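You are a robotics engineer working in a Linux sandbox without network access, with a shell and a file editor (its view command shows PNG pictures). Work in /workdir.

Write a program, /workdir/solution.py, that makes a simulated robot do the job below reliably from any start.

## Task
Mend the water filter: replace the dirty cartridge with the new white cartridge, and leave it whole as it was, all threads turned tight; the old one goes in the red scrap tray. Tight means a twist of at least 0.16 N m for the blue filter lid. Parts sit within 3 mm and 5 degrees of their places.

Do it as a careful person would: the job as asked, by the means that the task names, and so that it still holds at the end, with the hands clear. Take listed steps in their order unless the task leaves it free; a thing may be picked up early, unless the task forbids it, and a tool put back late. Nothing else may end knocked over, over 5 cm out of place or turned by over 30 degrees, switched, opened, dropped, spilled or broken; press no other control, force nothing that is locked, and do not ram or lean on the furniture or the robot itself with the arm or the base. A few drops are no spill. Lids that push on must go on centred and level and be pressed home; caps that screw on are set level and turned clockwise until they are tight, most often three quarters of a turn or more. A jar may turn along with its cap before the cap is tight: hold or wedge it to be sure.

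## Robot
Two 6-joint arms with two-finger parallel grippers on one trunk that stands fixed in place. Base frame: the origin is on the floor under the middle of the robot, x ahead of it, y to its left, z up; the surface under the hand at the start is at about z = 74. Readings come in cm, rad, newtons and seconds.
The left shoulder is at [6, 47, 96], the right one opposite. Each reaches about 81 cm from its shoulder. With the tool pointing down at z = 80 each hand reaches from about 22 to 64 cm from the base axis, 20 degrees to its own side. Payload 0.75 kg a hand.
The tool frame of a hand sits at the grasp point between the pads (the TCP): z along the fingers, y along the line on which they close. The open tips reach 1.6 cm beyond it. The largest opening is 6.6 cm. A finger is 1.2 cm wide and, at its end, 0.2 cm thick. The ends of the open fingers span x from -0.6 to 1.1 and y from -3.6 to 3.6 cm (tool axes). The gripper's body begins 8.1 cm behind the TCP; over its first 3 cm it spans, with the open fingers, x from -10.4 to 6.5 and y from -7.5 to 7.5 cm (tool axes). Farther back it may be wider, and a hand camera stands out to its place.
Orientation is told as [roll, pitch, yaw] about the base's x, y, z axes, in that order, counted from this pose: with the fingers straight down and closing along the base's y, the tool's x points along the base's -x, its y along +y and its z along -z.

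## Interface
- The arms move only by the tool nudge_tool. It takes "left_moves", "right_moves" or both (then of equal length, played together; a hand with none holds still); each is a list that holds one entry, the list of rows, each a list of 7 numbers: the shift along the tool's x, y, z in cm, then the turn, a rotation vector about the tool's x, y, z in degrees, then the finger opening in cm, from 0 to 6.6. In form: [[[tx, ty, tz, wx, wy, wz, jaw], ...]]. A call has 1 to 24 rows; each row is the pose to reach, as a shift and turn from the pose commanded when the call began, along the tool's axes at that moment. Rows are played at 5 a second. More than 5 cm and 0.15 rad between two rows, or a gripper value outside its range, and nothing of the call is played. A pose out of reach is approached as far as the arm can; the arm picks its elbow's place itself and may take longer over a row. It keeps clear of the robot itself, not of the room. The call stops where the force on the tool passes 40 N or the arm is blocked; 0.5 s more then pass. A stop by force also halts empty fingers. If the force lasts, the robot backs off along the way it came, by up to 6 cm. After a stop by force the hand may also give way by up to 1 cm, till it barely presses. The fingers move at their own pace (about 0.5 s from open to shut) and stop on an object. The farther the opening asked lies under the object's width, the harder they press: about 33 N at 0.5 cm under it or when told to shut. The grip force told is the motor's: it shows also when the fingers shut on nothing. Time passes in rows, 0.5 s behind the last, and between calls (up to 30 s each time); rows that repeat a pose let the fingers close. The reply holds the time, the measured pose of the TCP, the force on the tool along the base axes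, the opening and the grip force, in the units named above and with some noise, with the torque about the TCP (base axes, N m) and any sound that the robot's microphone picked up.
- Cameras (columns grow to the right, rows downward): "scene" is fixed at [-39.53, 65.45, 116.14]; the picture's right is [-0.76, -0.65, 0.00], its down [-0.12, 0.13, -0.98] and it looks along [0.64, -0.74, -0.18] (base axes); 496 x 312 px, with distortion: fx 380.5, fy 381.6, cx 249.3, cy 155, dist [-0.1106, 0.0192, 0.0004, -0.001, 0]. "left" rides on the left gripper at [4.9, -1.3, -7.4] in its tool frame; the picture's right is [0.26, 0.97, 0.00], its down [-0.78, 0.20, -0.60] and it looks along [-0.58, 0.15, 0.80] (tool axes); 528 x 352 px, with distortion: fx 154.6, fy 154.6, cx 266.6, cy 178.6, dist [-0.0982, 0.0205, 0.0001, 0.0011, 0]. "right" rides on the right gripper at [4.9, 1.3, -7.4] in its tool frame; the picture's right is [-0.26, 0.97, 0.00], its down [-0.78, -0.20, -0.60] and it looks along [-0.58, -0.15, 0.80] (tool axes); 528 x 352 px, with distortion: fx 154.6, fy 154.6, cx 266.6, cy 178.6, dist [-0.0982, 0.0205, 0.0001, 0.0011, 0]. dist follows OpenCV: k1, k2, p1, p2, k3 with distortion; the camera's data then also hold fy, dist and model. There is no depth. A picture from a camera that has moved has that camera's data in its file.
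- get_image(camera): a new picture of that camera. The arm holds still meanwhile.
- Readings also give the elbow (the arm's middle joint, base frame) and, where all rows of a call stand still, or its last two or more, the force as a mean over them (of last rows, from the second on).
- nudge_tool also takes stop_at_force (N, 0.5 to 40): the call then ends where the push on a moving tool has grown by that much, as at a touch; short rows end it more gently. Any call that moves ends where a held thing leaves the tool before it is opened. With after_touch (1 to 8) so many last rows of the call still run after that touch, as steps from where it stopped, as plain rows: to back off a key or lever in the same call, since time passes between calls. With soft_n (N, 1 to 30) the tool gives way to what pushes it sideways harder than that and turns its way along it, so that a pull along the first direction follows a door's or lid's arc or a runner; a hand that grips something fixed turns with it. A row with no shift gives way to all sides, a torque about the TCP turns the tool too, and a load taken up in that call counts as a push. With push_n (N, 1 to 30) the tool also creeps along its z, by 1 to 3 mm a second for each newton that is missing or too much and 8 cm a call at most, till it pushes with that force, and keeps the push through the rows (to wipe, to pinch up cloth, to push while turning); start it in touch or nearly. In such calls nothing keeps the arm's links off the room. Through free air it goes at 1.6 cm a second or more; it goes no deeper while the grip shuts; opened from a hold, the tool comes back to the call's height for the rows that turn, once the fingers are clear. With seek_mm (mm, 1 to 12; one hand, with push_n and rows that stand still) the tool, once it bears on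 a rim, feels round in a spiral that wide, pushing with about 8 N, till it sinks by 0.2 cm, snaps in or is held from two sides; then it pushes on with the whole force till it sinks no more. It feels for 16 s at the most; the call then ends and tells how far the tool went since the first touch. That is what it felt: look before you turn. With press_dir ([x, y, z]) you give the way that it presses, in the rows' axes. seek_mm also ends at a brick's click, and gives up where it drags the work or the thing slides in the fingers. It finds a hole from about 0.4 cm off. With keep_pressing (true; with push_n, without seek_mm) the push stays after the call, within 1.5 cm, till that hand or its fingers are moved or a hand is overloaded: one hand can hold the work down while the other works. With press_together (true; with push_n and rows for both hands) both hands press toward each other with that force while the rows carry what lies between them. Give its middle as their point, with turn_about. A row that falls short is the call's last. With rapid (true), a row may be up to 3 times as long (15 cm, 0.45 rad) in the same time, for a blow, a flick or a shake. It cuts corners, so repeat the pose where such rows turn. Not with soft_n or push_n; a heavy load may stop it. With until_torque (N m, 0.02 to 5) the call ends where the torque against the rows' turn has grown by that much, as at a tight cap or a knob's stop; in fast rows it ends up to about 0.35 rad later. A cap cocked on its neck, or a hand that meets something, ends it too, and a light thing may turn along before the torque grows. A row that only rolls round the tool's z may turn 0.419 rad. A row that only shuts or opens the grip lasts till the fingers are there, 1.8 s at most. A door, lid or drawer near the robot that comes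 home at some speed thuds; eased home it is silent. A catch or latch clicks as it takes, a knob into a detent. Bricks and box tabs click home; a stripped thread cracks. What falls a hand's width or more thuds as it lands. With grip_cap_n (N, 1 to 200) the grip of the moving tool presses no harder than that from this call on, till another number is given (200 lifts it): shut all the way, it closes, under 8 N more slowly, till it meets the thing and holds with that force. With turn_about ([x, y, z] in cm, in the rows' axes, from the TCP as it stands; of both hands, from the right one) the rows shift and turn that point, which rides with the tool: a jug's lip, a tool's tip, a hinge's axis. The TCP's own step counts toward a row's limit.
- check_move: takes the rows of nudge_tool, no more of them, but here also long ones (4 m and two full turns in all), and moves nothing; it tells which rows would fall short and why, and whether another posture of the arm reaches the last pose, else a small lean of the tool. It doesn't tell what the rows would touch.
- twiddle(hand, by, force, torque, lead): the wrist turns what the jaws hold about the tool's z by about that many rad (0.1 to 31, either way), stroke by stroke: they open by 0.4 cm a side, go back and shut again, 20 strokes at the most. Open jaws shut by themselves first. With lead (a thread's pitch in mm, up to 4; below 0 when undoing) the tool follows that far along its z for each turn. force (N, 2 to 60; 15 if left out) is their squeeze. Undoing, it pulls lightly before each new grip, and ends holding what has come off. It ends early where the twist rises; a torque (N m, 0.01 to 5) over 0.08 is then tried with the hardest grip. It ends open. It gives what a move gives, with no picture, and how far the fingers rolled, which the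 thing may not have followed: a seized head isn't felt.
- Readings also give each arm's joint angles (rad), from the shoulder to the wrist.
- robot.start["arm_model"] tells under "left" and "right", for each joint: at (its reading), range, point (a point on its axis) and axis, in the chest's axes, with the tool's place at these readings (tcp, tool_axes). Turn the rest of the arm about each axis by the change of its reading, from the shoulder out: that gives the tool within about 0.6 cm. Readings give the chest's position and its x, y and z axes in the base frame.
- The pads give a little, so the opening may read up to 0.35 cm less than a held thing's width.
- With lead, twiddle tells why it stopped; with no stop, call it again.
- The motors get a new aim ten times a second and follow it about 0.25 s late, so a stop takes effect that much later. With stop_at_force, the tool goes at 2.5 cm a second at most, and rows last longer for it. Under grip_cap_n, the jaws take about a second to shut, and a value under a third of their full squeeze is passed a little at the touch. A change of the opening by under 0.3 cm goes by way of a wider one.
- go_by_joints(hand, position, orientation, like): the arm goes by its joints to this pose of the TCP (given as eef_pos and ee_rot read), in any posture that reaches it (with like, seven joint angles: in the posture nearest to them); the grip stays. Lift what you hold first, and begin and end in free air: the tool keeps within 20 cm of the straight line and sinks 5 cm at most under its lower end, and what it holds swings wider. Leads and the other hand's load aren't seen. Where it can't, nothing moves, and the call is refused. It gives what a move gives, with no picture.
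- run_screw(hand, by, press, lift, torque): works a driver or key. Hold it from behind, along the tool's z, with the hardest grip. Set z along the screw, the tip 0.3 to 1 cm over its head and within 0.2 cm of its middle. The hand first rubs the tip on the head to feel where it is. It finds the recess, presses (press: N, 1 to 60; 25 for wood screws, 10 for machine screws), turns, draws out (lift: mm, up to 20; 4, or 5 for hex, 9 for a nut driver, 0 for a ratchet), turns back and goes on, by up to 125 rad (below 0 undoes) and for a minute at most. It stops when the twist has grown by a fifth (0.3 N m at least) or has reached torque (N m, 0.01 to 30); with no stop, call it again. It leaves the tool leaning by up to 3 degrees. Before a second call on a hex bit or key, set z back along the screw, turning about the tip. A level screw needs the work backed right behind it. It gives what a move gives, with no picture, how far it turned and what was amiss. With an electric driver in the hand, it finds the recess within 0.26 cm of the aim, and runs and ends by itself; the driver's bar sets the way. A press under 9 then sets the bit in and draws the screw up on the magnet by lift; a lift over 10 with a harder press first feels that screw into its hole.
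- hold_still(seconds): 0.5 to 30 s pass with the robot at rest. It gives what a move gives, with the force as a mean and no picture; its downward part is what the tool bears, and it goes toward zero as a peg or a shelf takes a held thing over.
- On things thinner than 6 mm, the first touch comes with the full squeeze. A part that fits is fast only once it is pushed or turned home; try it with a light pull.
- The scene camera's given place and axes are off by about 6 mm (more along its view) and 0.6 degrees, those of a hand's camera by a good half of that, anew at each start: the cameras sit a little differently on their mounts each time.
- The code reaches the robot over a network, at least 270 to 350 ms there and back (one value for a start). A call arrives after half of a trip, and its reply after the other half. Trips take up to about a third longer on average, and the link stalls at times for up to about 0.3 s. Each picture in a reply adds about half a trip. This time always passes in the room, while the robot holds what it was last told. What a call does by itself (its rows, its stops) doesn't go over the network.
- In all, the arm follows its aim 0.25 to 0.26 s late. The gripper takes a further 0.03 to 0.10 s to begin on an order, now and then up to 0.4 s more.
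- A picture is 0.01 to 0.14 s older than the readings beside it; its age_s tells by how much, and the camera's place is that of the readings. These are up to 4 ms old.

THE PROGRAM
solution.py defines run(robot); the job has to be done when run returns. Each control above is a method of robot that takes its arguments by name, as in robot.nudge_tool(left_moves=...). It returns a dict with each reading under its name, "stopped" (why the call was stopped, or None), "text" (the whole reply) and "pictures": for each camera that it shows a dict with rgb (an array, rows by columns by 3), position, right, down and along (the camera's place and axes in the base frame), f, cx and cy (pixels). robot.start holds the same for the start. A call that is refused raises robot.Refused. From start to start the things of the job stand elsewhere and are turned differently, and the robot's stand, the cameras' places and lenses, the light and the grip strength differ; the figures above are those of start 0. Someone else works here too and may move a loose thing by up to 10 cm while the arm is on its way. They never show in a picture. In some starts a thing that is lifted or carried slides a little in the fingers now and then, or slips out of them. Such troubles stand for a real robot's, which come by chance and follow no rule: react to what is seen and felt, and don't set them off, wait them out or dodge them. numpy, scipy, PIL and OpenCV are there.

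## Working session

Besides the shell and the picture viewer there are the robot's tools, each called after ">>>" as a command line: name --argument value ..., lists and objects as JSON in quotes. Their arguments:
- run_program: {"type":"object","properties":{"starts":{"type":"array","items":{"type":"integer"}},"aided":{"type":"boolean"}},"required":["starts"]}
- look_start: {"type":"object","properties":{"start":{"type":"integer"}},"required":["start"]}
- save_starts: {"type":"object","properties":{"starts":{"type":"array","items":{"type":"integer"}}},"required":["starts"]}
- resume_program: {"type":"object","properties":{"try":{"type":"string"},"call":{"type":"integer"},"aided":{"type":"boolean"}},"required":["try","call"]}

Start 0 reads:
clock: 0.0
left_eef_pos: [28.99, 0.07, 103.55]
left_ee_rot: [0.014, 0.005, 0.0]
left_ft_force: [-0.1, 0.7, -0.4]
left_ft_torque: [-0.02, -0.01, 0.01]
left_opening: 6.59
left_grasp_force: 0.0
left_joint angles: [1.115, 0.691, 0.0, 0.602, 0.0, 1.864, 1.114]
left_elbow: [16.41, 25.7, 115.31]
right_eef_pos: [38.08, -29.66, 106.67]
right_ee_rot: [-0.005, 0.011, 0.002]
right_ft_force: [0.0, 0.6, 0.5]
right_ft_torque: [0.0, 0.0, 0.02]
right_opening: 6.59
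right_grasp_force: 0.0
right_joint angles: [0.496, 0.026, 0.0, 1.518, 0.0, 1.609, 0.492]
right_elbow: [11.89, -43.8, 125.8]
chest position: [-0.01, 0.0, 96.0]
chest axes: [[1.0, 0.0, 0.0], [0.0, 1.0, 0.0], [0.0, 0.0, 1.0]]
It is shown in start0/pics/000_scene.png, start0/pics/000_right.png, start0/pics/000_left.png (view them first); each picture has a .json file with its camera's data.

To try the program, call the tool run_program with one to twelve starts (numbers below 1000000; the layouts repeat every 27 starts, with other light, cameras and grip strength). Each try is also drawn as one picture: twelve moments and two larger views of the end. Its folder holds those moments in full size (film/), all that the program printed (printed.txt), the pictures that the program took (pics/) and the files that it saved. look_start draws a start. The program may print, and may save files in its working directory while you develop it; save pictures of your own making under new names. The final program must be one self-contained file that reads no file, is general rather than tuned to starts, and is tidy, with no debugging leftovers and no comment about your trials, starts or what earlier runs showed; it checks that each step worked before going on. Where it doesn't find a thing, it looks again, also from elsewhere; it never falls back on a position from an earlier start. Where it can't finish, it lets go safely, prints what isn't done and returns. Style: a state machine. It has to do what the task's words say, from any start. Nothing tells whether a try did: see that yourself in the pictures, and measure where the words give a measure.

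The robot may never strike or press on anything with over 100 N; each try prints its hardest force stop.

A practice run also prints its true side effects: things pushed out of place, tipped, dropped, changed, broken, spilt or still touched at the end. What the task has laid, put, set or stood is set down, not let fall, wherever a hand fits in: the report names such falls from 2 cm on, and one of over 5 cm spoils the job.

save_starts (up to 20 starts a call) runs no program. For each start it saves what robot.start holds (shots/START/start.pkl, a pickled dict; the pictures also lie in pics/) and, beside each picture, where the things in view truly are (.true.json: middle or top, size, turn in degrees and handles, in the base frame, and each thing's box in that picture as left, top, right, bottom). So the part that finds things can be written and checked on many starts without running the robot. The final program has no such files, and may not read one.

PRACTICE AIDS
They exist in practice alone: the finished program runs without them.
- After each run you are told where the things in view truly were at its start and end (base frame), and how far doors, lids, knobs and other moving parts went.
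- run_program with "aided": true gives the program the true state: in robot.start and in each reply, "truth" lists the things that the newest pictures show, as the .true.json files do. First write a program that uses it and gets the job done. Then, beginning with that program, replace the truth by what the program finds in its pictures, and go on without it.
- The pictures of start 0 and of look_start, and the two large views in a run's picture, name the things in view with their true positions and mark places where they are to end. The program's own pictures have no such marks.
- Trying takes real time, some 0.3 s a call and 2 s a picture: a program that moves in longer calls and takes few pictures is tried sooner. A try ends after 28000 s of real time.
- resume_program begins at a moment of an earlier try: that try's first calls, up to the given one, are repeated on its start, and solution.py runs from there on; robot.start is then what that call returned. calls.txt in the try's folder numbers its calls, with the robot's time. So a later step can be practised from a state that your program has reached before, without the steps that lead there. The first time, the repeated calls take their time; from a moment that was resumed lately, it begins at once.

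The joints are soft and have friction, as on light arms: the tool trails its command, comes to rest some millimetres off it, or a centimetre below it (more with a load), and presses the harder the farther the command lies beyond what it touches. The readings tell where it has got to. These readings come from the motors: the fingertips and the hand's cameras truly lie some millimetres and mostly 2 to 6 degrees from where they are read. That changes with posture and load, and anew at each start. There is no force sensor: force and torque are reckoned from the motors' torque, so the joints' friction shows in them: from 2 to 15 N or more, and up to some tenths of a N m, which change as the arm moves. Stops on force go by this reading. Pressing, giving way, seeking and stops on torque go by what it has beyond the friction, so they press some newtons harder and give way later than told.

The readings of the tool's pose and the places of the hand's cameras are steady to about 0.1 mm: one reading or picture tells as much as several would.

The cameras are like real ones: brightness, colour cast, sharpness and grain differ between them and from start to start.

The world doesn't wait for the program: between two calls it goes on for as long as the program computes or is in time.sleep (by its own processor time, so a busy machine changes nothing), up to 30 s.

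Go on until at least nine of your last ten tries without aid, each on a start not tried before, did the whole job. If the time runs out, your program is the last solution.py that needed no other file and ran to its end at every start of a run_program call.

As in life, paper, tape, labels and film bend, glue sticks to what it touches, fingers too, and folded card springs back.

```bash
cd /workdir; ls -laR . | head -50; cat start0/pics/*.json; nproc; free -g; python3 -c "import cv2, scipy, numpy; print(cv2.__version__, scipy.__version__, numpy.__version__)"; python3 --version
```

```text
.:
total 16
drwxr-xr-x  4 agent agent 4096 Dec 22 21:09 .
drwxr-xr-x 22 root  root  4096 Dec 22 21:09 ..
drwxr-xr-x  2 agent agent 4096 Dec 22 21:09 pics
drwxr-xr-x  3 agent agent 4096 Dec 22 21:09 start0

./pics:
total 8
drwxr-xr-x 2 agent agent 4096 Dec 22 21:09 .
drwxr-xr-x 4 agent agent 4096 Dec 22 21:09 ..

./start0:
total 12
drwxr-xr-x 3 agent agent 4096 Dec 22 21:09 .
drwxr-xr-x 4 agent agent 4096 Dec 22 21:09 ..
drwxr-xr-x 2 agent agent 4096 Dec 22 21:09 pics

./start0/pics:
total 760
drwxr-xr-x 2 agent agent   4096 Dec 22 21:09 .
drwxr-xr-x 3 agent agent   4096 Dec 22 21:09 ..
-rw-r--r-- 1 agent agent    272 Jan  1  1970 000_left.json
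-rw-r--r-- 1 agent agent 228562 Jan  1  1970 000_left.png
-rw-r--r-- 1 agent agent    277 Jan  1  1970 000_right.json
-rw-r--r-- 1 agent agent 291543 Jan  1  1970 000_right.png
-rw-r--r-- 1 agent agent    275 Jan  1  1970 000_scene.json
-rw-r--r-- 1 agent agent 230412 Jan  1  1970 000_scene.png
{"position": [24.3, -1.36, 110.9], "right": [-0.2552, 0.9668, 0.0154], "down": [0.7799, 0.1964, 0.5942], "along": [0.5714, 0.1637, -0.8042], "f": 154.6, "cx": 266.6, "cy": 178.6, "fy": 154.6, "dist": [-0.0982, 0.0205, 0.0001, 0.0011, 0], "model": "radial", "age_s": 0.026}{"position": [33.25, -28.37, 114.03], "right": [0.2534, 0.9673, -0.0087], "down": [0.7827, -0.1998, 0.5894], "along": [0.5684, -0.1562, -0.8078], "f": 154.6, "cx": 266.6, "cy": 178.6, "fy": 154.6, "dist": [-0.0982, 0.0205, 0.0001, 0.0011, 0], "model": "radial", "age_s": 0.038}{"position": [-39.53, 65.45, 116.14], "right": [-0.756, -0.6545, 0.0], "down": [-0.1161, 0.1341, -0.9841], "along": [0.6441, -0.7441, -0.1773], "f": 380.5, "cx": 249.3, "cy": 155.0, "fy": 381.6, "dist": [-0.1106, 0.0192, 0.0004, -0.001, 0], "model": "radial", "age_s": 0.101}2
               total        used        free      shared  buff/cache   available
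Mem:               3           0           3           0           0           3
Swap:              0           0           0
4.12.0 1.16.1 2.3.5
Python 3.13.15
```

View /workdir/start0/pics/000_scene.png

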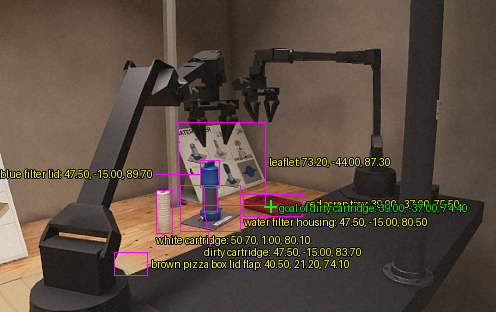

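View /workdir/start0/pics/000_right.png

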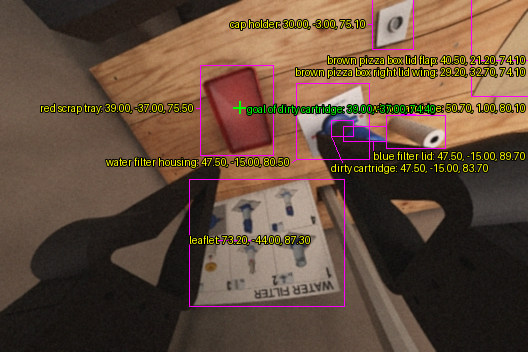

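View /workdir/start0/pics/000_left.png

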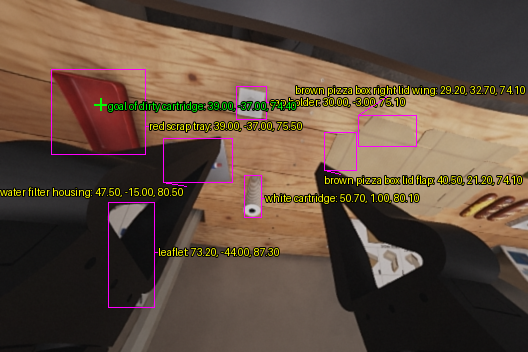

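>>> save_starts --starts '[0,1,2,3,4,5,6,7,8,9,10,11,12,13,14,15,16,17,18,19]'

```text
shots/0: start.pkl, pics/000_scene.true.json, pics/000_right.true.json, pics/000_left.true.json
shots/1: start.pkl, pics/000_scene.true.json, pics/000_right.true.json, pics/000_left.true.json
shots/2: start.pkl, pics/000_scene.true.json, pics/000_right.true.json, pics/000_left.true.json
shots/3: start.pkl, pics/000_scene.true.json, pics/000_right.true.json, pics/000_left.true.json
shots/4: start.pkl, pics/000_scene.true.json, pics/000_right.true.json, pics/000_left.true.json
shots/5: start.pkl, pics/000_scene.true.json, pics/000_right.true.json, pics/000_left.true.json
shots/6: start.pkl, pics/000_scene.true.json, pics/000_right.true.json, pics/000_left.true.json
shots/7: start.pkl, pics/000_scene.true.json, pics/000_right.true.json, pics/000_left.true.json
shots/8: start.pkl, pics/000_scene.true.json, pics/000_right.true.json, pics/000_left.true.json
shots/9: start.pkl, pics/000_scene.true.json, pics/000_right.true.json, pics/000_left.true.json
shots/10: start.pkl, pics/000_scene.true.json, pics/000_right.true.json, pics/000_left.true.json
shots/11: start.pkl, pics/000_scene.true.json, pics/000_right.true.json, pics/000_left.true.json
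shots/12: start.pkl, pics/000_scene.true.json, pics/000_right.true.json, pics/000_left.true.json
shots/13: start.pkl, pics/000_scene.true.json, pics/000_right.true.json, pics/000_left.true.json
shots/14: start.pkl, pics/000_scene.true.json, pics/000_right.true.json, pics/000_left.true.json
shots/15: start.pkl, pics/000_scene.true.json, pics/000_right.true.json, pics/000_left.true.json
shots/16: start.pkl, pics/000_scene.true.json, pics/000_right.true.json, pics/000_left.true.json
shots/17: start.pkl, pics/000_scene.true.json, pics/000_right.true.json, pics/000_left.true.json
shots/18: start.pkl, pics/000_scene.true.json, pics/000_right.true.json, pics/000_left.true.json
shots/19: start.pkl, pics/000_scene.true.json, pics/000_right.true.json, pics/000_left.true.json
```

```bash
cd /workdir; ls -R shots/0; cat shots/0/pics/*true.json
```

```text
shots/0:
pics
start.pkl

shots/0/pics:
000_left.json
000_left.png
000_left.true.json
000_right.json
000_right.png
000_right.true.json
000_scene.json
000_scene.png
000_scene.true.json
{"time_s": 0.0, "things": [{"name": "water filter housing", "centre": [47.5, -15.0, 80.5], "size": [16.0, 13.0, 13.0], "yaw": -78.0, "tilt": 0, "foot_top_z": [74.0, 87.0], "box": [163, 138, 232, 182]}, {"name": "white cartridge", "centre": [50.7, 1.0, 80.1], "size": [3.9, 3.9, 12.2], "yaw": -59.0, "tilt": 0, "foot_top_z": [74.0, 86.2], "box": [244, 175, 261, 217]}, {"name": "blue filter lid", "centre": [47.5, -15.0, 89.7], "size": [5.9, 5.9, 7.6], "yaw": -78.0, "tilt": 0, "foot_top_z": [85.9, 93.5]}, {"name": "dirty cartridge", "centre": [47.5, -15.0, 83.7], "size": [3.9, 3.9, 12.2], "yaw": -78.0, "tilt": 0, "foot_top_z": [77.6, 89.8]}, {"name": "scrap tray", "top": [39.0, -37.0, 74.4], "size": [11.4, 17.4], "yaw": -90.0}, {"name": "cap holder", "centre":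 [30.0, -3.0, 75.1], "size": [5.6, 5.6, 2.3], "yaw": -90.0, "tilt": 0, "foot_top_z": [74.0, 76.3], "box": [236, 86, 266, 119]}, {"name": "red scrap tray", "centre": [39.0, -37.0, 75.5], "size": [12.0, 18.0, 3.0], "yaw": -90.0, "tilt": 0, "foot_top_z": [74.0, 77.0], "box": [51, 69, 145, 154]}, {"name": "brown pizza box lid flap", "centre": [40.5, 21.2, 74.1], "handles": [[40.5, 19.7, 74.1]], "moves": "turns", "axis": [-1.0, 0.0, 0.0], "pivot": [40.5, 23.4, 74.1], "now": 0.0, "shut_open": [90.0, 0.0], "box": [324, 132, 356, 170]}, {"name": "brown pizza box right lid wing", "centre": [29.2, 32.7, 74.1], "handles": [[27.6, 31.5, 74.1]], "moves": "turns", "axis": [0.0, 1.0, 0.0], "pivot": [31.3, 33.0, 74.1], "now": 0.0, "shut_open": [90.0, 0.0], "box": [358, 115, 416, 146]}, {"name": "leaflet", "centre": [73.2, -44.0, 87.3], "size": [42.0, 19.3, 26.5], "yaw": -86.0, "tilt": 0, "foot_top_z": [74.0, 100.5], "box": [108, 202, 154, 307]}]}{"time_s": 0.0, "things": [{"name": "water filter housing", "centre": [47.5, -15.0, 80.5], "size": [16.0, 13.0, 13.0], "yaw": -78.0, "tilt": 0, "foot_top_z": [74.0, 87.0], "box": [296, 83, 369, 159]}, {"name": "white cartridge", "centre": [50.7, 1.0, 80.1], "size": [3.9, 3.9, 12.2], "yaw": -59.0, "tilt": 0, "foot_top_z": [74.0, 86.2], "box": [386, 115, 445, 148]}, {"name": "blue filter lid", "centre": [47.5, -15.0, 89.7], "size": [5.9, 5.9, 7.6], "yaw": -78.0, "tilt": 0, "foot_top_z": [85.9, 93.5], "box": [343, 126, 386, 141]}, {"name": "dirty cartridge", "centre": [47.5, -15.0, 83.7], "size": [3.9, 3.9, 12.2], "yaw": -78.0, "tilt": 0, "foot_top_z": [77.6, 89.8], "box": [331, 120, 353, 136]}, {"name": "scrap tray", "top": [39.0, -37.0, 74.4], "size": [11.4, 17.4], "yaw": -90.0}, {"name": "cap holder", "centre": [30.0, -3.0, 75.1], "size": [5.6,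 5.6, 2.3], "yaw": -90.0, "tilt": 0, "foot_top_z": [74.0, 76.3], "box": [372, -2, 413, 49]}, {"name": "red scrap tray", "centre": [39.0, -37.0, 75.5], "size": [12.0, 18.0, 3.0], "yaw": -90.0, "tilt": 0, "foot_top_z": [74.0, 77.0], "box": [200, 65, 273, 155]}, {"name": "brown pizza box lid flap", "centre": [40.5, 21.2, 74.1], "handles": [[40.5, 19.7, 74.1]], "moves": "turns", "axis": [-1.0, 0.0, 0.0], "pivot": [40.5, 23.4, 74.1], "now": 0.0, "shut_open": [90.0, 0.0], "box": [471, -84, 654, 96]}, {"name": "brown pizza box right lid wing", "centre": [29.2, 32.7, 74.1], "handles": [[27.6, 31.5, 74.1]], "moves": "turns", "axis": [0.0, 1.0, 0.0], "pivot": [31.3, 33.0, 74.1], "now": 0.0, "shut_open": [90.0, 0.0], "box": [683, -183, 807, -106]}, {"name": "leaflet", "centre": [73.2, -44.0, 87.3], "size": [42.0, 19.3, 26.5], "yaw": -86.0, "tilt": 0, "foot_top_z": [74.0, 100.5], "box": [189, 179, 344, 306]}]}{"time_s": 0.0, "things": [{"name": "water filter housing", "centre": [47.5, -15.0, 80.5], "size": [16.0, 13.0, 13.0], "yaw": -78.0, "tilt": 0, "foot_top_z": [74.0, 87.0], "box": [180, 185, 240, 231]}, {"name": "white cartridge", "centre": [50.7, 1.0, 80.1], "size": [3.9, 3.9, 12.2], "yaw": -59.0, "tilt": 0, "foot_top_z": [74.0, 86.2], "box": [156, 190, 172, 233]}, {"name": "blue filter lid", "centre": [47.5, -15.0, 89.7], "size": [5.9, 5.9, 7.6], "yaw": -78.0, "tilt": 0, "foot_top_z": [85.9, 93.5], "box": [200, 160, 219, 187]}, {"name": "dirty cartridge", "centre": [47.5, -15.0, 83.7], "size": [3.9, 3.9, 12.2], "yaw": -78.0, "tilt": 0, "foot_top_z": [77.6, 89.8], "box": [204, 187, 217, 211]}, {"name": "scrap tray", "top": [39.0, -37.0, 74.4], "size": [11.4, 17.4], "yaw": -90.0}, {"name": "cap holder", "centre": [30.0, -3.0, 75.1], "size": [5.6, 5.6, 2.3], "yaw": -90.0, "tilt":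 0, "foot_top_z": [74.0, 76.3]}, {"name": "red scrap tray", "centre": [39.0, -37.0, 75.5], "size": [12.0, 18.0, 3.0], "yaw": -90.0, "tilt": 0, "foot_top_z": [74.0, 77.0], "box": [243, 194, 302, 216]}, {"name": "brown pizza box lid flap", "centre": [40.5, 21.2, 74.1], "handles": [[40.5, 19.7, 74.1]], "moves": "turns", "axis": [-1.0, 0.0, 0.0], "pivot": [40.5, 23.4, 74.1], "now": 0.0, "shut_open": [90.0, 0.0], "box": [114, 252, 147, 275]}, {"name": "brown pizza box right lid wing", "centre": [29.2, 32.7, 74.1], "handles": [[27.6, 31.5, 74.1]], "moves": "turns", "axis": [0.0, 1.0, 0.0], "pivot": [31.3, 33.0, 74.1], "now": 0.0, "shut_open": [90.0, 0.0]}, {"name": "leaflet", "centre": [73.2, -44.0, 87.3], "size": [42.0, 19.3, 26.5], "yaw": -86.0, "tilt": 0, "foot_top_z": [74.0, 100.5], "box": [178, 122, 265, 205]}]}
```

>>> save_starts --starts '[20,21,22,23,24,25,26]'

```text
shots/20: start.pkl, pics/000_scene.true.json, pics/000_right.true.json, pics/000_left.true.json
shots/21: start.pkl, pics/000_scene.true.json, pics/000_right.true.json, pics/000_left.true.json
shots/22: start.pkl, pics/000_scene.true.json, pics/000_right.true.json, pics/000_left.true.json
shots/23: start.pkl, pics/000_scene.true.json, pics/000_right.true.json, pics/000_left.true.json
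shots/24: start.pkl, pics/000_scene.true.json, pics/000_right.true.json, pics/000_left.true.json
shots/25: start.pkl, pics/000_scene.true.json, pics/000_right.true.json, pics/000_left.true.json
shots/26: start.pkl, pics/000_scene.true.json, pics/000_right.true.json, pics/000_left.true.json
```

```bash
cd /workdir; cat > /tmp/a.py <<'E'
import json,glob,pickle
import numpy as np
for s in range(27):
    T={}
    for f in glob.glob(f'shots/{s}/pics/*.true.json'):
        for t in json.load(open(f))['things']: T[t['name']]=t
    st=pickle.load(open(f'shots/{s}/start.pkl','rb'))
    print('==',s, st['left_eef_pos'],st['right_eef_pos'],st['chest position'], st['pictures']['scene']['position'])
    for n,t in T.items():
        if 'pizza' in n or n=='scrap tray': continue
        print('   ',n,t.get('centre',t.get('top')),t.get('size'),t.get('yaw'),t.get('foot_top_z'))
st=pickle.load(open('shots/0/start.pkl','rb'))
for k,v in st.items():
    if k!='pictures': print(k,v)
print({k:v for k,v in st['pictures']['left'].items() if k!='rgb'})
E
python3 /tmp/a.py
```

```text
== 0 [28.99, 0.07, 103.55] [38.08, -29.66, 106.67] [-0.01, 0.0, 96.0] [-39.53  65.45 116.14]
    water filter housing [47.5, -15.0, 80.5] [16.0, 13.0, 13.0] -78.0 [74.0, 87.0]
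    white cartridge [50.7, 1.0, 80.1] [3.9, 3.9, 12.2] -59.0 [74.0, 86.2]
    blue filter lid [47.5, -15.0, 89.7] [5.9, 5.9, 7.6] -78.0 [85.9, 93.5]
    dirty cartridge [47.5, -15.0, 83.7] [3.9, 3.9, 12.2] -78.0 [77.6, 89.8]
    cap holder [30.0, -3.0, 75.1] [5.6, 5.6, 2.3] -90.0 [74.0, 76.3]
    red scrap tray [39.0, -37.0, 75.5] [12.0, 18.0, 3.0] -90.0 [74.0, 77.0]
    leaflet [73.2, -44.0, 87.3] [42.0, 19.3, 26.5] -86.0 [74.0, 100.5]
== 1 [28.73, 4.1, 106.04] [34.78, -23.27, 107.17] [-0.0, 0.0, 96.0] [-26.45  31.74 115.86]
    water filter housing [46.2, -13.2, 80.5] [16.0, 13.0, 13.0] -119.0 [74.0, 87.0]
    white cartridge [49.3, 3.9, 80.1] [3.9, 3.9, 12.2] -66.0 [74.0, 86.2]
    blue filter lid [46.2, -13.2, 89.7] [5.9, 5.9, 7.6] -119.0 [85.9, 93.5]
    dirty cartridge [46.2, -13.2, 83.7] [3.9, 3.9, 12.2] -119.0 [77.6, 89.8]
    cap holder [30.0, 2.0, 75.1] [5.6, 5.6, 2.3] -90.0 [74.0, 76.3]
    red scrap tray [39.0, -32.0, 75.5] [12.0, 18.0, 3.0] -90.0 [74.0, 77.0]
== 2 [28.96, 0.7, 103.55] [34.01, -31.13, 106.79] [0.01, -0.01, 96.02] [-75.    88.19 129.33]
    water filter housing [47.2, -14.0, 80.5] [16.0, 13.0, 13.0] -118.0 [74.0, 87.0]
    white cartridge [57.6, 5.9, 80.1] [3.9, 3.9, 12.2] 77.0 [74.0, 86.2]
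    blue filter lid [47.2, -14.0, 89.7] [5.9, 5.9, 7.6] -118.0 [85.9, 93.5]
    dirty cartridge [47.2, -14.0, 83.7] [3.9, 3.9, 12.2] -118.0 [77.6, 89.8]
    cap holder [30.0, 2.0, 75.1] [5.6, 5.6, 2.3] -90.0 [74.0, 76.3]
    red scrap tray [39.0, -32.0, 75.5] [12.0, 18.0, 3.0] -90.0 [74.0, 77.0]
    leaflet [67.9, -39.0, 87.3] [42.0, 19.3, 26.5] -90.0 [74.0, 100.5]
== 3 [29.0, -0.49, 103.54] [38.55, -45.08, 113.46] [0.0, -0.01, 96.0] [-24.06  32.83 189.  ]
    water filter housing [31.3, -19.4, 80.5] [16.0, 13.0, 13.0] -99.0 [74.0, 87.0]
    white cartridge [37.4, 2.9, 80.1] [3.9, 3.9, 12.2] 154.0 [74.0, 86.2]
    blue filter lid [31.3, -19.4, 89.7] [5.9, 5.9, 7.6] -99.0 [85.9, 93.5]
    dirty cartridge [31.3, -19.4, 83.7] [3.9, 3.9, 12.2] -99.0 [77.6, 89.8]
    cap holder [30.0, -3.0, 75.1] [5.6, 5.6, 2.3] -90.0 [74.0, 76.3]
    red scrap tray [39.0, -37.0, 75.5] [12.0, 18.0, 3.0] -90.0 [74.0, 77.0]
    leaflet [66.4, -44.8, 87.3] [42.0, 19.3, 26.5] -93.0 [74.0, 100.5]
== 4 [29.01, -0.46, 103.57] [39.38, -32.01, 106.18] [-0.01, 0.01, 96.0] [ 20.55 -13.18 181.65]
    water filter housing [50.2, -18.8, 80.5] [16.0, 13.0, 13.0] -111.0 [74.0, 87.0]
    white cartridge [55.7, 5.5, 80.1] [3.9, 3.9, 12.2] -85.0 [74.0, 86.2]
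    blue filter lid [50.2, -18.8, 89.7] [5.9, 5.9, 7.6] -111.0 [85.9, 93.5]
    dirty cartridge [50.2, -18.8, 83.7] [3.9, 3.9, 12.2] -111.0 [77.6, 89.8]
    cap holder [35.0, -3.0, 75.1] [5.6, 5.6, 2.3] -90.0 [74.0, 76.3]
    red scrap tray [44.0, -37.0, 75.5] [12.0, 18.0, 3.0] -90.0 [74.0, 77.0]
    leaflet [74.7, -45.7, 87.3] [42.0, 19.3, 26.5] -91.0 [74.0, 100.5]
== 5 [28.86, 2.79, 103.57] [38.37, -40.68, 109.06] [0.02, -0.0, 96.01] [ 18.25 -12.4  183.73]
    water filter housing [46.5, -18.7, 80.5] [16.0, 13.0, 13.0] -102.0 [74.0, 87.0]
    white cartridge [46.2, 12.1, 80.1] [3.9, 3.9, 12.2] -51.0 [74.0, 86.2]
    blue filter lid [46.5, -18.7, 89.7] [5.9, 5.9, 7.6] -102.0 [85.9, 93.5]
    dirty cartridge [46.5, -18.7, 83.7] [3.9, 3.9, 12.2] -102.0 [77.6, 89.8]
    cap holder [30.0, -3.0, 75.1] [5.6, 5.6, 2.3] -90.0 [74.0, 76.3]
    red scrap tray [39.0, -37.0, 75.5] [12.0, 18.0, 3.0] -90.0 [74.0, 77.0]
    leaflet [70.0, -44.7, 87.3] [42.0, 19.3, 26.5] -97.0 [74.0, 100.5]
== 6 [34.77, 6.86, 103.65] [29.08, -20.29, 113.08] [0.0, -0.01, 95.99] [-15.11  35.75 142.87]
    water filter housing [37.1, -12.3, 80.5] [16.0, 13.0, 13.0] -66.0 [74.0, 87.0]
    white cartridge [57.4, 9.9, 80.1] [3.9, 3.9, 12.2] -120.0 [74.0, 86.2]
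    blue filter lid [37.1, -12.3, 89.7] [5.9, 5.9, 7.6] -66.0 [85.9, 93.5]
    dirty cartridge [37.1, -12.3, 83.7] [3.9, 3.9, 12.2] -66.0 [77.6, 89.8]
    cap holder [35.0, 2.0, 75.1] [5.6, 5.6, 2.3] -90.0 [74.0, 76.3]
    red scrap tray [44.0, -32.0, 75.5] [12.0, 18.0, 3.0] -90.0 [74.0, 77.0]
== 7 [28.87, 2.79, 103.66] [30.35, -18.26, 111.68] [0.03, -0.0, 96.0] [ 31.52 -49.16 179.8 ]
    water filter housing [48.3, -12.0, 80.5] [16.0, 13.0, 13.0] -98.0 [74.0, 87.0]
    white cartridge [58.2, 6.7, 80.1] [3.9, 3.9, 12.2] -96.0 [74.0, 86.2]
    blue filter lid [48.3, -12.0, 89.7] [5.9, 5.9, 7.6] -98.0 [85.9, 93.5]
    dirty cartridge [48.3, -12.0, 83.7] [3.9, 3.9, 12.2] -98.0 [77.6, 89.8]
    cap holder [45.0, 2.0, 75.1] [5.6, 5.6, 2.3] -90.0 [74.0, 76.3]
== 8 [29.01, 0.68, 103.55] [31.45, -39.25, 107.95] [0.01, -0.01, 96.01] [-49.03  57.23 115.84]
    water filter housing [39.2, -18.1, 80.5] [16.0, 13.0, 13.0] -113.0 [74.0, 87.0]
    white cartridge [49.7, 1.7, 80.1] [3.9, 3.9, 12.2] -162.0 [74.0, 86.2]
    blue filter lid [39.2, -18.1, 89.7] [5.9, 5.9, 7.6] -113.0 [85.9, 93.5]
    dirty cartridge [39.2, -18.1, 83.7] [3.9, 3.9, 12.2] -113.0 [77.6, 89.8]
    cap holder [35.0, -3.0, 75.1] [5.6, 5.6, 2.3] -90.0 [74.0, 76.3]
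    red scrap tray [44.0, -37.0, 75.5] [12.0, 18.0, 3.0] -90.0 [74.0, 77.0]
== 9 [28.97, 0.89, 103.59] [31.66, -27.46, 115.81] [0.0, 0.02, 96.01] [-12.89  -0.31 149.03]
    water filter housing [37.7, -18.8, 80.5] [16.0, 13.0, 13.0] -72.0 [74.0, 87.0]
    white cartridge [54.2, 13.6, 80.1] [3.9, 3.9, 12.2] -83.0 [74.0, 86.2]
    blue filter lid [37.7, -18.8, 89.7] [5.9, 5.9, 7.6] -72.0 [85.9, 93.5]
    dirty cartridge [37.7, -18.8, 83.7] [3.9, 3.9, 12.2] -72.0 [77.6, 89.8]
    cap holder [35.0, -3.0, 75.1] [5.6, 5.6, 2.3] -90.0 [74.0, 76.3]
    red scrap tray [44.0, -37.0, 75.5] [12.0, 18.0, 3.0] -90.0 [74.0, 77.0]
== 10 [28.84, 3.07, 103.6] [32.14, -26.84, 108.44] [-0.0, -0.01, 96.02] [ -3.78  12.59 165.83]
    water filter housing [49.7, -13.3, 80.5] [16.0, 13.0, 13.0] -88.0 [74.0, 87.0]
    white cartridge [41.1, 9.0, 80.1] [3.9, 3.9, 12.2] -174.0 [74.0, 86.2]
    blue filter lid [49.7, -13.3, 89.7] [5.9, 5.9, 7.6] -88.0 [85.9, 93.5]
    cap holder [35.0, 2.0, 75.1] [5.6, 5.6, 2.3] -90.0 [74.0, 76.3]
    red scrap tray [44.0, -32.0, 75.5] [12.0, 18.0, 3.0] -90.0 [74.0, 77.0]
== 11 [28.42, 5.95, 109.59] [39.34, -32.71, 106.01] [0.02, -0.01, 95.99] [-73.53  92.02 123.52]
    water filter housing [42.9, -9.7, 80.5] [16.0, 13.0, 13.0] -81.0 [74.0, 87.0]
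    white cartridge [47.8, 4.6, 80.1] [3.9, 3.9, 12.2] -99.0 [74.0, 86.2]
    blue filter lid [42.9, -9.7, 89.7] [5.9, 5.9, 7.6] -81.0 [85.9, 93.5]
    dirty cartridge [42.9, -9.7, 83.7] [3.9, 3.9, 12.2] -81.0 [77.6, 89.8]
    red scrap tray [39.0, -32.0, 75.5] [12.0, 18.0, 3.0] -90.0 [74.0, 77.0]
    leaflet [62.9, -39.1, 87.3] [42.0, 19.3, 26.5] -89.0 [74.0, 100.5]
    cap holder [30.0, 2.0, 75.1] [5.6, 5.6, 2.3] -90.0 [74.0, 76.3]
== 12 [29.02, -0.43, 103.54] [28.49, -21.07, 112.58] [-0.0, 0.0, 95.99] [-40.98  71.77 114.58]
    water filter housing [48.2, -15.7, 80.5] [16.0, 13.0, 13.0] -83.0 [74.0, 87.0]
    white cartridge [39.4, 10.1, 80.1] [3.9, 3.9, 12.2] -39.0 [74.0, 86.2]
    blue filter lid [48.2, -15.7, 89.7] [5.9, 5.9, 7.6] -83.0 [85.9, 93.5]
    dirty cartridge [48.2, -15.7, 83.7] [3.9, 3.9, 12.2] -83.0 [77.6, 89.8]
    cap holder [30.0, -3.0, 75.1] [5.6, 5.6, 2.3] -90.0 [74.0, 76.3]
    red scrap tray [39.0, -37.0, 75.5] [12.0, 18.0, 3.0] -90.0 [74.0, 77.0]
== 13 [34.71, 7.17, 103.63] [34.18, -24.15, 110.44] [-0.0, -0.01, 95.98] [ -4.26  46.93 111.51]
    water filter housing [46.1, -11.8, 80.5] [16.0, 13.0, 13.0] -106.0 [74.0, 87.0]
    white cartridge [54.4, 4.6, 80.1] [3.9, 3.9, 12.2] 105.0 [74.0, 86.2]
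    blue filter lid [46.1, -11.8, 89.7] [5.9, 5.9, 7.6] -106.0 [85.9, 93.5]
    dirty cartridge [46.1, -11.8, 83.7] [3.9, 3.9, 12.2] -106.0 [77.6, 89.8]
    cap holder [35.0, 2.0, 75.1] [5.6, 5.6, 2.3] -90.0 [74.0, 76.3]
    red scrap tray [44.0, -32.0, 75.5] [12.0, 18.0, 3.0] -90.0 [74.0, 77.0]
== 14 [28.78, 3.14, 105.66] [32.27, -26.7, 111.78] [-0.01, 0.0, 96.01] [ -9.08  85.05 115.37]
    water filter housing [52.6, -13.4, 80.5] [16.0, 13.0, 13.0] -121.0 [74.0, 87.0]
    white cartridge [57.2, 8.4, 80.1] [3.9, 3.9, 12.2] -115.0 [74.0, 86.2]
    blue filter lid [52.6, -13.4, 89.7] [5.9, 5.9, 7.6] -121.0 [85.9, 93.5]
    dirty cartridge [52.6, -13.4, 83.7] [3.9, 3.9, 12.2] -121.0 [77.6, 89.8]
    cap holder [40.0, 2.0, 75.1] [5.6, 5.6, 2.3] -90.0 [74.0, 76.3]
    red scrap tray [49.0, -32.0, 75.5] [12.0, 18.0, 3.0] -90.0 [74.0, 77.0]
== 15 [28.95, 1.66, 103.61] [27.98, -21.77, 113.13] [-0.02, -0.01, 96.01] [-42.13  64.59 114.45]
    water filter housing [38.4, -12.1, 80.5] [16.0, 13.0, 13.0] -74.0 [74.0, 87.0]
    white cartridge [51.0, 1.6, 80.1] [3.9, 3.9, 12.2] -14.0 [74.0, 86.2]
    blue filter lid [38.4, -12.1, 89.7] [5.9, 5.9, 7.6] -74.0 [85.9, 93.5]
    dirty cartridge [38.4, -12.1, 83.7] [3.9, 3.9, 12.2] -74.0 [77.6, 89.8]
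    cap holder [35.0, 2.0, 75.1] [5.6, 5.6, 2.3] -90.0 [74.0, 76.3]
    red scrap tray [44.0, -32.0, 75.5] [12.0, 18.0, 3.0] -90.0 [74.0, 77.0]
== 16 [28.69, 4.41, 108.58] [34.99, -27.95, 106.37] [-0.01, -0.01, 95.99] [ 17.49  55.05 119.75]
    water filter housing [43.7, -10.7, 80.5] [16.0, 13.0, 13.0] -92.0 [74.0, 87.0]
    white cartridge [49.2, 5.2, 80.1] [3.9, 3.9, 12.2] 168.0 [74.0, 86.2]
    blue filter lid [43.7, -10.7, 89.7] [5.9, 5.9, 7.6] -92.0 [85.9, 93.5]
    dirty cartridge [43.7, -10.7, 83.7] [3.9, 3.9, 12.2] -92.0 [77.6, 89.8]
    red scrap tray [45.3, -27.7, 75.5] [12.0, 18.0, 3.0] 92.0 [74.0, 77.0]
    cap holder [30.0, -3.0, 75.1] [5.6, 5.6, 2.3] -90.0 [74.0, 76.3]
== 17 [28.93, 2.43, 103.65] [37.03, -32.03, 111.18] [-0.01, -0.02, 96.01] [-19.26  48.58 111.25]
    water filter housing [48.1, -15.0, 80.5] [16.0, 13.0, 13.0] -104.0 [74.0, 87.0]
    white cartridge [56.4, 16.0, 80.1] [3.9, 3.9, 12.2] 140.0 [74.0, 86.2]
    blue filter lid [48.1, -15.0, 89.7] [5.9, 5.9, 7.6] -104.0 [85.9, 93.5]
    dirty cartridge [48.1, -15.0, 83.7] [3.9, 3.9, 12.2] -104.0 [77.6, 89.8]
    cap holder [35.0, 2.0, 75.1] [5.6, 5.6, 2.3] -90.0 [74.0, 76.3]
    red scrap tray [44.0, -32.0, 75.5] [12.0, 18.0, 3.0] -90.0 [74.0, 77.0]
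    leaflet [71.2, -40.4, 87.3] [42.0, 19.3, 26.5] -86.0 [74.0, 100.5]
== 18 [28.48, 5.51, 108.76] [29.55, -19.53, 109.36] [-0.01, 0.01, 96.0] [  5.41  59.79 172.79]
    water filter housing [44.9, -11.6, 80.5] [16.0, 13.0, 13.0] -81.0 [74.0, 87.0]
    white cartridge [45.7, 3.2, 80.1] [3.9, 3.9, 12.2] -75.0 [74.0, 86.2]
    blue filter lid [44.9, -11.6, 89.7] [5.9, 5.9, 7.6] -81.0 [85.9, 93.5]
    dirty cartridge [44.9, -11.6, 83.7] [3.9, 3.9, 12.2] -81.0 [77.6, 89.8]
    cap holder [35.0, 2.0, 75.1] [5.6, 5.6, 2.3] -90.0 [74.0, 76.3]
    red scrap tray [44.0, -32.0, 75.5] [12.0, 18.0, 3.0] -90.0 [74.0, 77.0]
== 19 [34.38, 8.45, 103.65] [31.09, -28.01, 116.48] [0.01, 0.0, 95.98] [-66.01  98.2  123.02]
    water filter housing [44.6, -10.7, 80.5] [16.0, 13.0, 13.0] -90.0 [74.0, 87.0]
    white cartridge [55.6, 9.0, 80.1] [3.9, 3.9, 12.2] -163.0 [74.0, 86.2]
    blue filter lid [44.6, -10.7, 89.7] [5.9, 5.9, 7.6] -90.0 [85.9, 93.5]
    dirty cartridge [44.6, -10.7, 83.7] [3.9, 3.9, 12.2] -90.0 [77.6, 89.8]
    cap holder [35.0, 2.0, 75.1] [5.6, 5.6, 2.3] -90.0 [74.0, 76.3]
    red scrap tray [44.0, -32.0, 75.5] [12.0, 18.0, 3.0] -90.0 [74.0, 77.0]
== 20 [28.63, 5.19, 106.01] [34.96, -27.38, 109.25] [-0.01, 0.01, 96.0] [ 19.49 -37.35 186.12]
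    water filter housing [49.5, -15.4, 80.5] [16.0, 13.0, 13.0] -83.0 [74.0, 87.0]
    white cartridge [38.8, 10.8, 80.1] [3.9, 3.9, 12.2] 68.0 [74.0, 86.2]
    blue filter lid [49.5, -15.4, 89.7] [5.9, 5.9, 7.6] -83.0 [85.9, 93.5]
    cap holder [35.0, -3.0, 75.1] [5.6, 5.6, 2.3] -90.0 [74.0, 76.3]
    red scrap tray [44.0, -37.0, 75.5] [12.0, 18.0, 3.0] -90.0 [74.0, 77.0]
== 21 [28.94, 2.37, 103.59] [29.17, -19.99, 114.81] [-0.01, 0.0, 96.0] [ 22.65  46.67 139.8 ]
    water filter housing [52.2, -11.5, 80.5] [16.0, 13.0, 13.0] -118.0 [74.0, 87.0]
    white cartridge [45.5, 3.5, 80.1] [3.9, 3.9, 12.2] 14.0 [74.0, 86.2]
    blue filter lid [52.2, -11.5, 89.7] [5.9, 5.9, 7.6] -118.0 [85.9, 93.5]
    dirty cartridge [52.2, -11.5, 83.7] [3.9, 3.9, 12.2] -118.0 [77.6, 89.8]
    cap holder [35.0, 2.0, 75.1] [5.6, 5.6, 2.3] -90.0 [74.0, 76.3]
    red scrap tray [44.0, -32.0, 75.5] [12.0, 18.0, 3.0] -90.0 [74.0, 77.0]
== 22 [28.82, 3.82, 109.33] [32.27, -26.64, 106.05] [-0.01, 0.0, 96.0] [ 10.12   5.27 211.45]
    water filter housing [41.5, -12.1, 80.5] [16.0, 13.0, 13.0] -72.0 [74.0, 87.0]
    white cartridge [50.9, 7.1, 80.1] [3.9, 3.9, 12.2] -27.0 [74.0, 86.2]
    blue filter lid [41.5, -12.1, 89.7] [5.9, 5.9, 7.6] -72.0 [85.9, 93.5]
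    dirty cartridge [41.5, -12.1, 83.7] [3.9, 3.9, 12.2] -72.0 [77.6, 89.8]
    red scrap tray [44.0, -32.0, 75.5] [12.0, 18.0, 3.0] -90.0 [74.0, 77.0]
    cap holder [35.0, 2.0, 75.1] [5.6, 5.6, 2.3] -90.0 [74.0, 76.3]
== 23 [34.9, 6.26, 103.57] [29.64, -19.37, 109.36] [0.0, 0.01, 95.98] [  2.77 -15.22 211.82]
    water filter housing [51.6, -13.3, 80.5] [16.0, 13.0, 13.0] -104.0 [74.0, 87.0]
    white cartridge [53.6, 1.0, 80.1] [3.9, 3.9, 12.2] 40.0 [74.0, 86.2]
    blue filter lid [51.6, -13.3, 89.7] [5.9, 5.9, 7.6] -104.0 [85.9, 93.5]
    dirty cartridge [51.6, -13.3, 83.7] [3.9, 3.9, 12.2] -104.0 [77.6, 89.8]
    cap holder [35.0, 2.0, 75.1] [5.6, 5.6, 2.3] -90.0 [74.0, 76.3]
    red scrap tray [44.0, -32.0, 75.5] [12.0, 18.0, 3.0] -90.0 [74.0, 77.0]
== 24 [29.0, 1.05, 103.55] [41.26, -34.5, 109.12] [-0.02, -0.0, 96.01] [-14.42  -2.76 148.34]
    water filter housing [40.5, -12.8, 80.5] [16.0, 13.0, 13.0] -74.0 [74.0, 87.0]
    white cartridge [40.2, 10.5, 80.1] [3.9, 3.9, 12.2] -41.0 [74.0, 86.2]
    blue filter lid [40.5, -12.8, 89.7] [5.9, 5.9, 7.6] -74.0 [85.9, 93.5]
    dirty cartridge [40.5, -12.8, 83.7] [3.9, 3.9, 12.2] -74.0 [77.6, 89.8]
    cap holder [30.0, 2.0, 75.1] [5.6, 5.6, 2.3] -90.0 [74.0, 76.3]
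    leaflet [62.2, -40.2, 87.3] [42.0, 19.3, 26.5] -86.0 [74.0, 100.5]
    red scrap tray [39.0, -32.0, 75.5] [12.0, 18.0, 3.0] -90.0 [74.0, 77.0]
== 25 [28.87, 2.73, 103.56] [34.17, -24.2, 109.2] [0.0, -0.01, 96.01] [  4.85  63.46 170.11]
    water filter housing [49.1, -13.1, 80.5] [16.0, 13.0, 13.0] -121.0 [74.0, 87.0]
    white cartridge [55.9, 2.7, 80.1] [3.9, 3.9, 12.2] 80.0 [74.0, 86.2]
    blue filter lid [49.1, -13.1, 89.7] [5.9, 5.9, 7.6] -121.0 [85.9, 93.5]
    dirty cartridge [49.1, -13.1, 83.7] [3.9, 3.9, 12.2] -121.0 [77.6, 89.8]
    cap holder [35.0, 2.0, 75.1] [5.6, 5.6, 2.3] -90.0 [74.0, 76.3]
    red scrap tray [44.0, -32.0, 75.5] [12.0, 18.0, 3.0] -90.0 [74.0, 77.0]
== 26 [28.84, 3.01, 103.62] [37.53, -28.64, 108.97] [0.0, -0.02, 95.99] [ -1.9    1.12 211.65]
    water filter housing [45.3, -16.9, 80.5] [16.0, 13.0, 13.0] -91.0 [74.0, 87.0]
    white cartridge [43.2, 9.2, 80.1] [3.9, 3.9, 12.2] 96.0 [74.0, 86.2]
    blue filter lid [45.3, -16.9, 89.7] [5.9, 5.9, 7.6] -91.0 [85.9, 93.5]
    dirty cartridge [45.3, -16.9, 83.7] [3.9, 3.9, 12.2] -91.0 [77.6, 89.8]
    cap holder [30.0, -3.0, 75.1] [5.6, 5.6, 2.3] -90.0 [74.0, 76.3]
    red scrap tray [39.0, -37.0, 75.5] [12.0, 18.0, 3.0] -90.0 [74.0, 77.0]
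    leaflet [67.0, -43.9, 87.3] [42.0, 19.3, 26.5] -92.0 [74.0, 100.5]
stopped None
text clock: 0.0
left_eef_pos: [28.99, 0.07, 103.55]
left_ee_rot: [0.014, 0.005, 0.0]
left_ft_force: [-0.1, 0.7, -0.4]
left_ft_torque: [-0.02, -0.01, 0.01]
left_opening: 6.59
left_grasp_force: 0.0
left_joint angles: [1.115, 0.691, 0.0, 0.602, 0.0, 1.864, 1.114]
left_elbow: [16.41, 25.7, 115.31]
right_eef_pos: [38.08, -29.66, 106.67]
right_ee_rot: [-0.005, 0.011, 0.002]
right_ft_force: [0.0, 0.6, 0.5]
right_ft_torque: [0.0, 0.0, 0.02]
right_opening: 6.59
right_grasp_force: 0.0
right_joint angles: [0.496, 0.026, 0.0, 1.518, 0.0, 1.609, 0.492]
right_elbow: [11.89, -43.8, 125.8]
chest position: [-0.01, 0.0, 96.0]
chest axes: [[1.0, 0.0, 0.0], [0.0, 1.0, 0.0], [0.0, 0.0, 1.0]]
clock 0.0
left_eef_pos [28.99, 0.07, 103.55]
left_ee_rot [0.014, 0.005, 0.0]
left_ft_force [-0.1, 0.7, -0.4]
left_ft_torque [-0.02, -0.01, 0.01]
left_opening 6.59
left_grasp_force 0.0
left_joint angles [1.115, 0.691, 0.0, 0.602, 0.0, 1.864, 1.114]
left_elbow [16.41, 25.7, 115.31]
right_eef_pos [38.08, -29.66, 106.67]
right_ee_rot [-0.005, 0.011, 0.002]
right_ft_force [0.0, 0.6, 0.5]
right_ft_torque [0.0, 0.0, 0.02]
right_opening 6.59
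right_grasp_force 0.0
right_joint angles [0.496, 0.026, 0.0, 1.518, 0.0, 1.609, 0.492]
right_elbow [11.89, -43.8, 125.8]
chest position [-0.01, 0.0, 96.0]
chest axes [[1.0, 0.0, 0.0], [0.0, 1.0, 0.0], [0.0, 0.0, 1.0]]
arm_model {'left': {'at': [1.11544, 0.6915, 0.0, 0.60196, -0.00052, 1.86384, 1.11369], 'range': [[-3.05433, 3.05433], [-1.81514, 1.22173], [0.0, 0.0], [0.03491, 3.10669], [-3.05433, 3.05433], [-1.8326, 2.19911], [-3.05433, 3.05433]], 'point': [[6.0, 47.0, -4.81], [6.0, 47.0, 0.0], [6.0, 47.0, 0.0], [16.43, 25.7, 19.31], [24.89, 8.42, 24.78], [29.12, -0.21, 27.52], [29.06, -0.06, 17.05]], 'axis': [[0.0, 0.0, -1.0], [0.8981, 0.4398, 0.0], [0.0, 0.0, 0.0], [0.8981, 0.4398, 0.0], [-0.423, 0.8638, -0.2737], [0.898, 0.44, 0.0005], [0.0065, -0.0145, 0.9999]], 'slides': [False, False, False, False, False, False, False], 'tcp': [29.0, 0.07, 7.55], 'tool_axes': [[-1.0, 0.0008, 0.0058], [0.0008, 0.9999, 0.0144], [-0.0058, 0.0145, -0.9999]]}, 'right': {'at': [0.49585, 0.02566, 0.0, 1.51844, 0.0, 1.60954, 0.49288], 'range': [[-3.05433, 3.05433], [-1.81514, 1.22173], [0.0, 0.0], [0.03491, 3.10669], [-3.05433, 3.05433], [-1.8326, 2.19911], [-3.05433, 3.05433]], 'point': [[6.0, -47.0, -4.8], [6.0, -47.0, 0.0], [6.0, -47.0, 0.0], [11.91, -43.8, 29.84], [29.5, -34.29, 30.37], [38.29, -29.53, 30.64], [38.18, -29.59, 20.17]], 'axis': [[0.0, 0.0, 1.0], [-0.4758, 0.8795, 0.0], [0.0, 0.0, 0.0], [-0.4758, 0.8795, 0.0], [0.8792, 0.4757, 0.0267], [-0.4758, 0.8795, -0.0001], [-0.0106, -0.0058, -0.9999]], 'slides': [False, False, False, False, False, False, False], 'tcp': [38.08, -29.65, 10.67], 'tool_axes': [[-0.9999, -0.0023, 0.0098], [-0.0024, 1.0, -0.0058], [-0.0098, -0.0058, -0.9999]]}}
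{'position': array([ 24.3 ,  -1.36, 110.9 ]), 'right': array([-0.2552,  0.9668,  0.0154]), 'down': array([0.7799, 0.1964, 0.5942]), 'along': array([ 0.5714,  0.1637, -0.8042]), 'f': 154.6, 'cx': 266.6, 'cy': 178.6, 'fy': 154.6, 'dist': array([-0.0982,  0.0205,  0.0001,  0.0011,  0.    ]), 'model': 'radial', 'age_s': 0.026}
```

```bash
cd /workdir; mkdir -p dev view; cat > dev/mont.py <<'E'
import sys,cv2,numpy as np
def mont(files,out,cols=3,scale=1.0,labels=None):
    ims=[cv2.imread(f) if isinstance(f,str) else f for f in files]
    ims=[cv2.resize(i,None,fx=scale,fy=scale,interpolation=cv2.INTER_CUBIC) for i in ims]
    h=max(i.shape[0] for i in ims);w=max(i.shape[1] for i in ims)
    rows=(len(ims)+cols-1)//cols
    M=np.zeros((rows*h,cols*w,3),np.uint8)
    for k,i in enumerate(ims):
        i=i.copy()
        lab=labels[k] if labels else (files[k][-28:] if isinstance(files[k],str) else str(k))
        cv2.putText(i,lab,(3,12),0,0.42,(0,255,255),1)
        M[k//cols*h:k//cols*h+i.shape[0],k%cols*w:k%cols*w+i.shape[1]]=i
    cv2.imwrite(out,M)
if __name__=='__main__':
    mont(sys.argv[4:],sys.argv[1],int(sys.argv[2]),float(sys.argv[3]))
E
python3 dev/mont.py view/a.png 3 1.2 $(for i in 0 1 2 3 4 5 6 7 8 9 10 11; do echo shots/$i/pics/000_scene.png; done)
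python3 dev/mont.py view/b.png 3 1.2 $(for i in 0 1 2 3 4 5 6 7 8 ; do echo shots/$i/pics/000_right.png; done)
python3 dev/mont.py view/c.png 3 1.2 $(for i in 12 13 14 15 16 17 18 19 20 21 22 23 24 25 26; do echo shots/$i/pics/000_scene.png; done)
```

```text
(no output)
```

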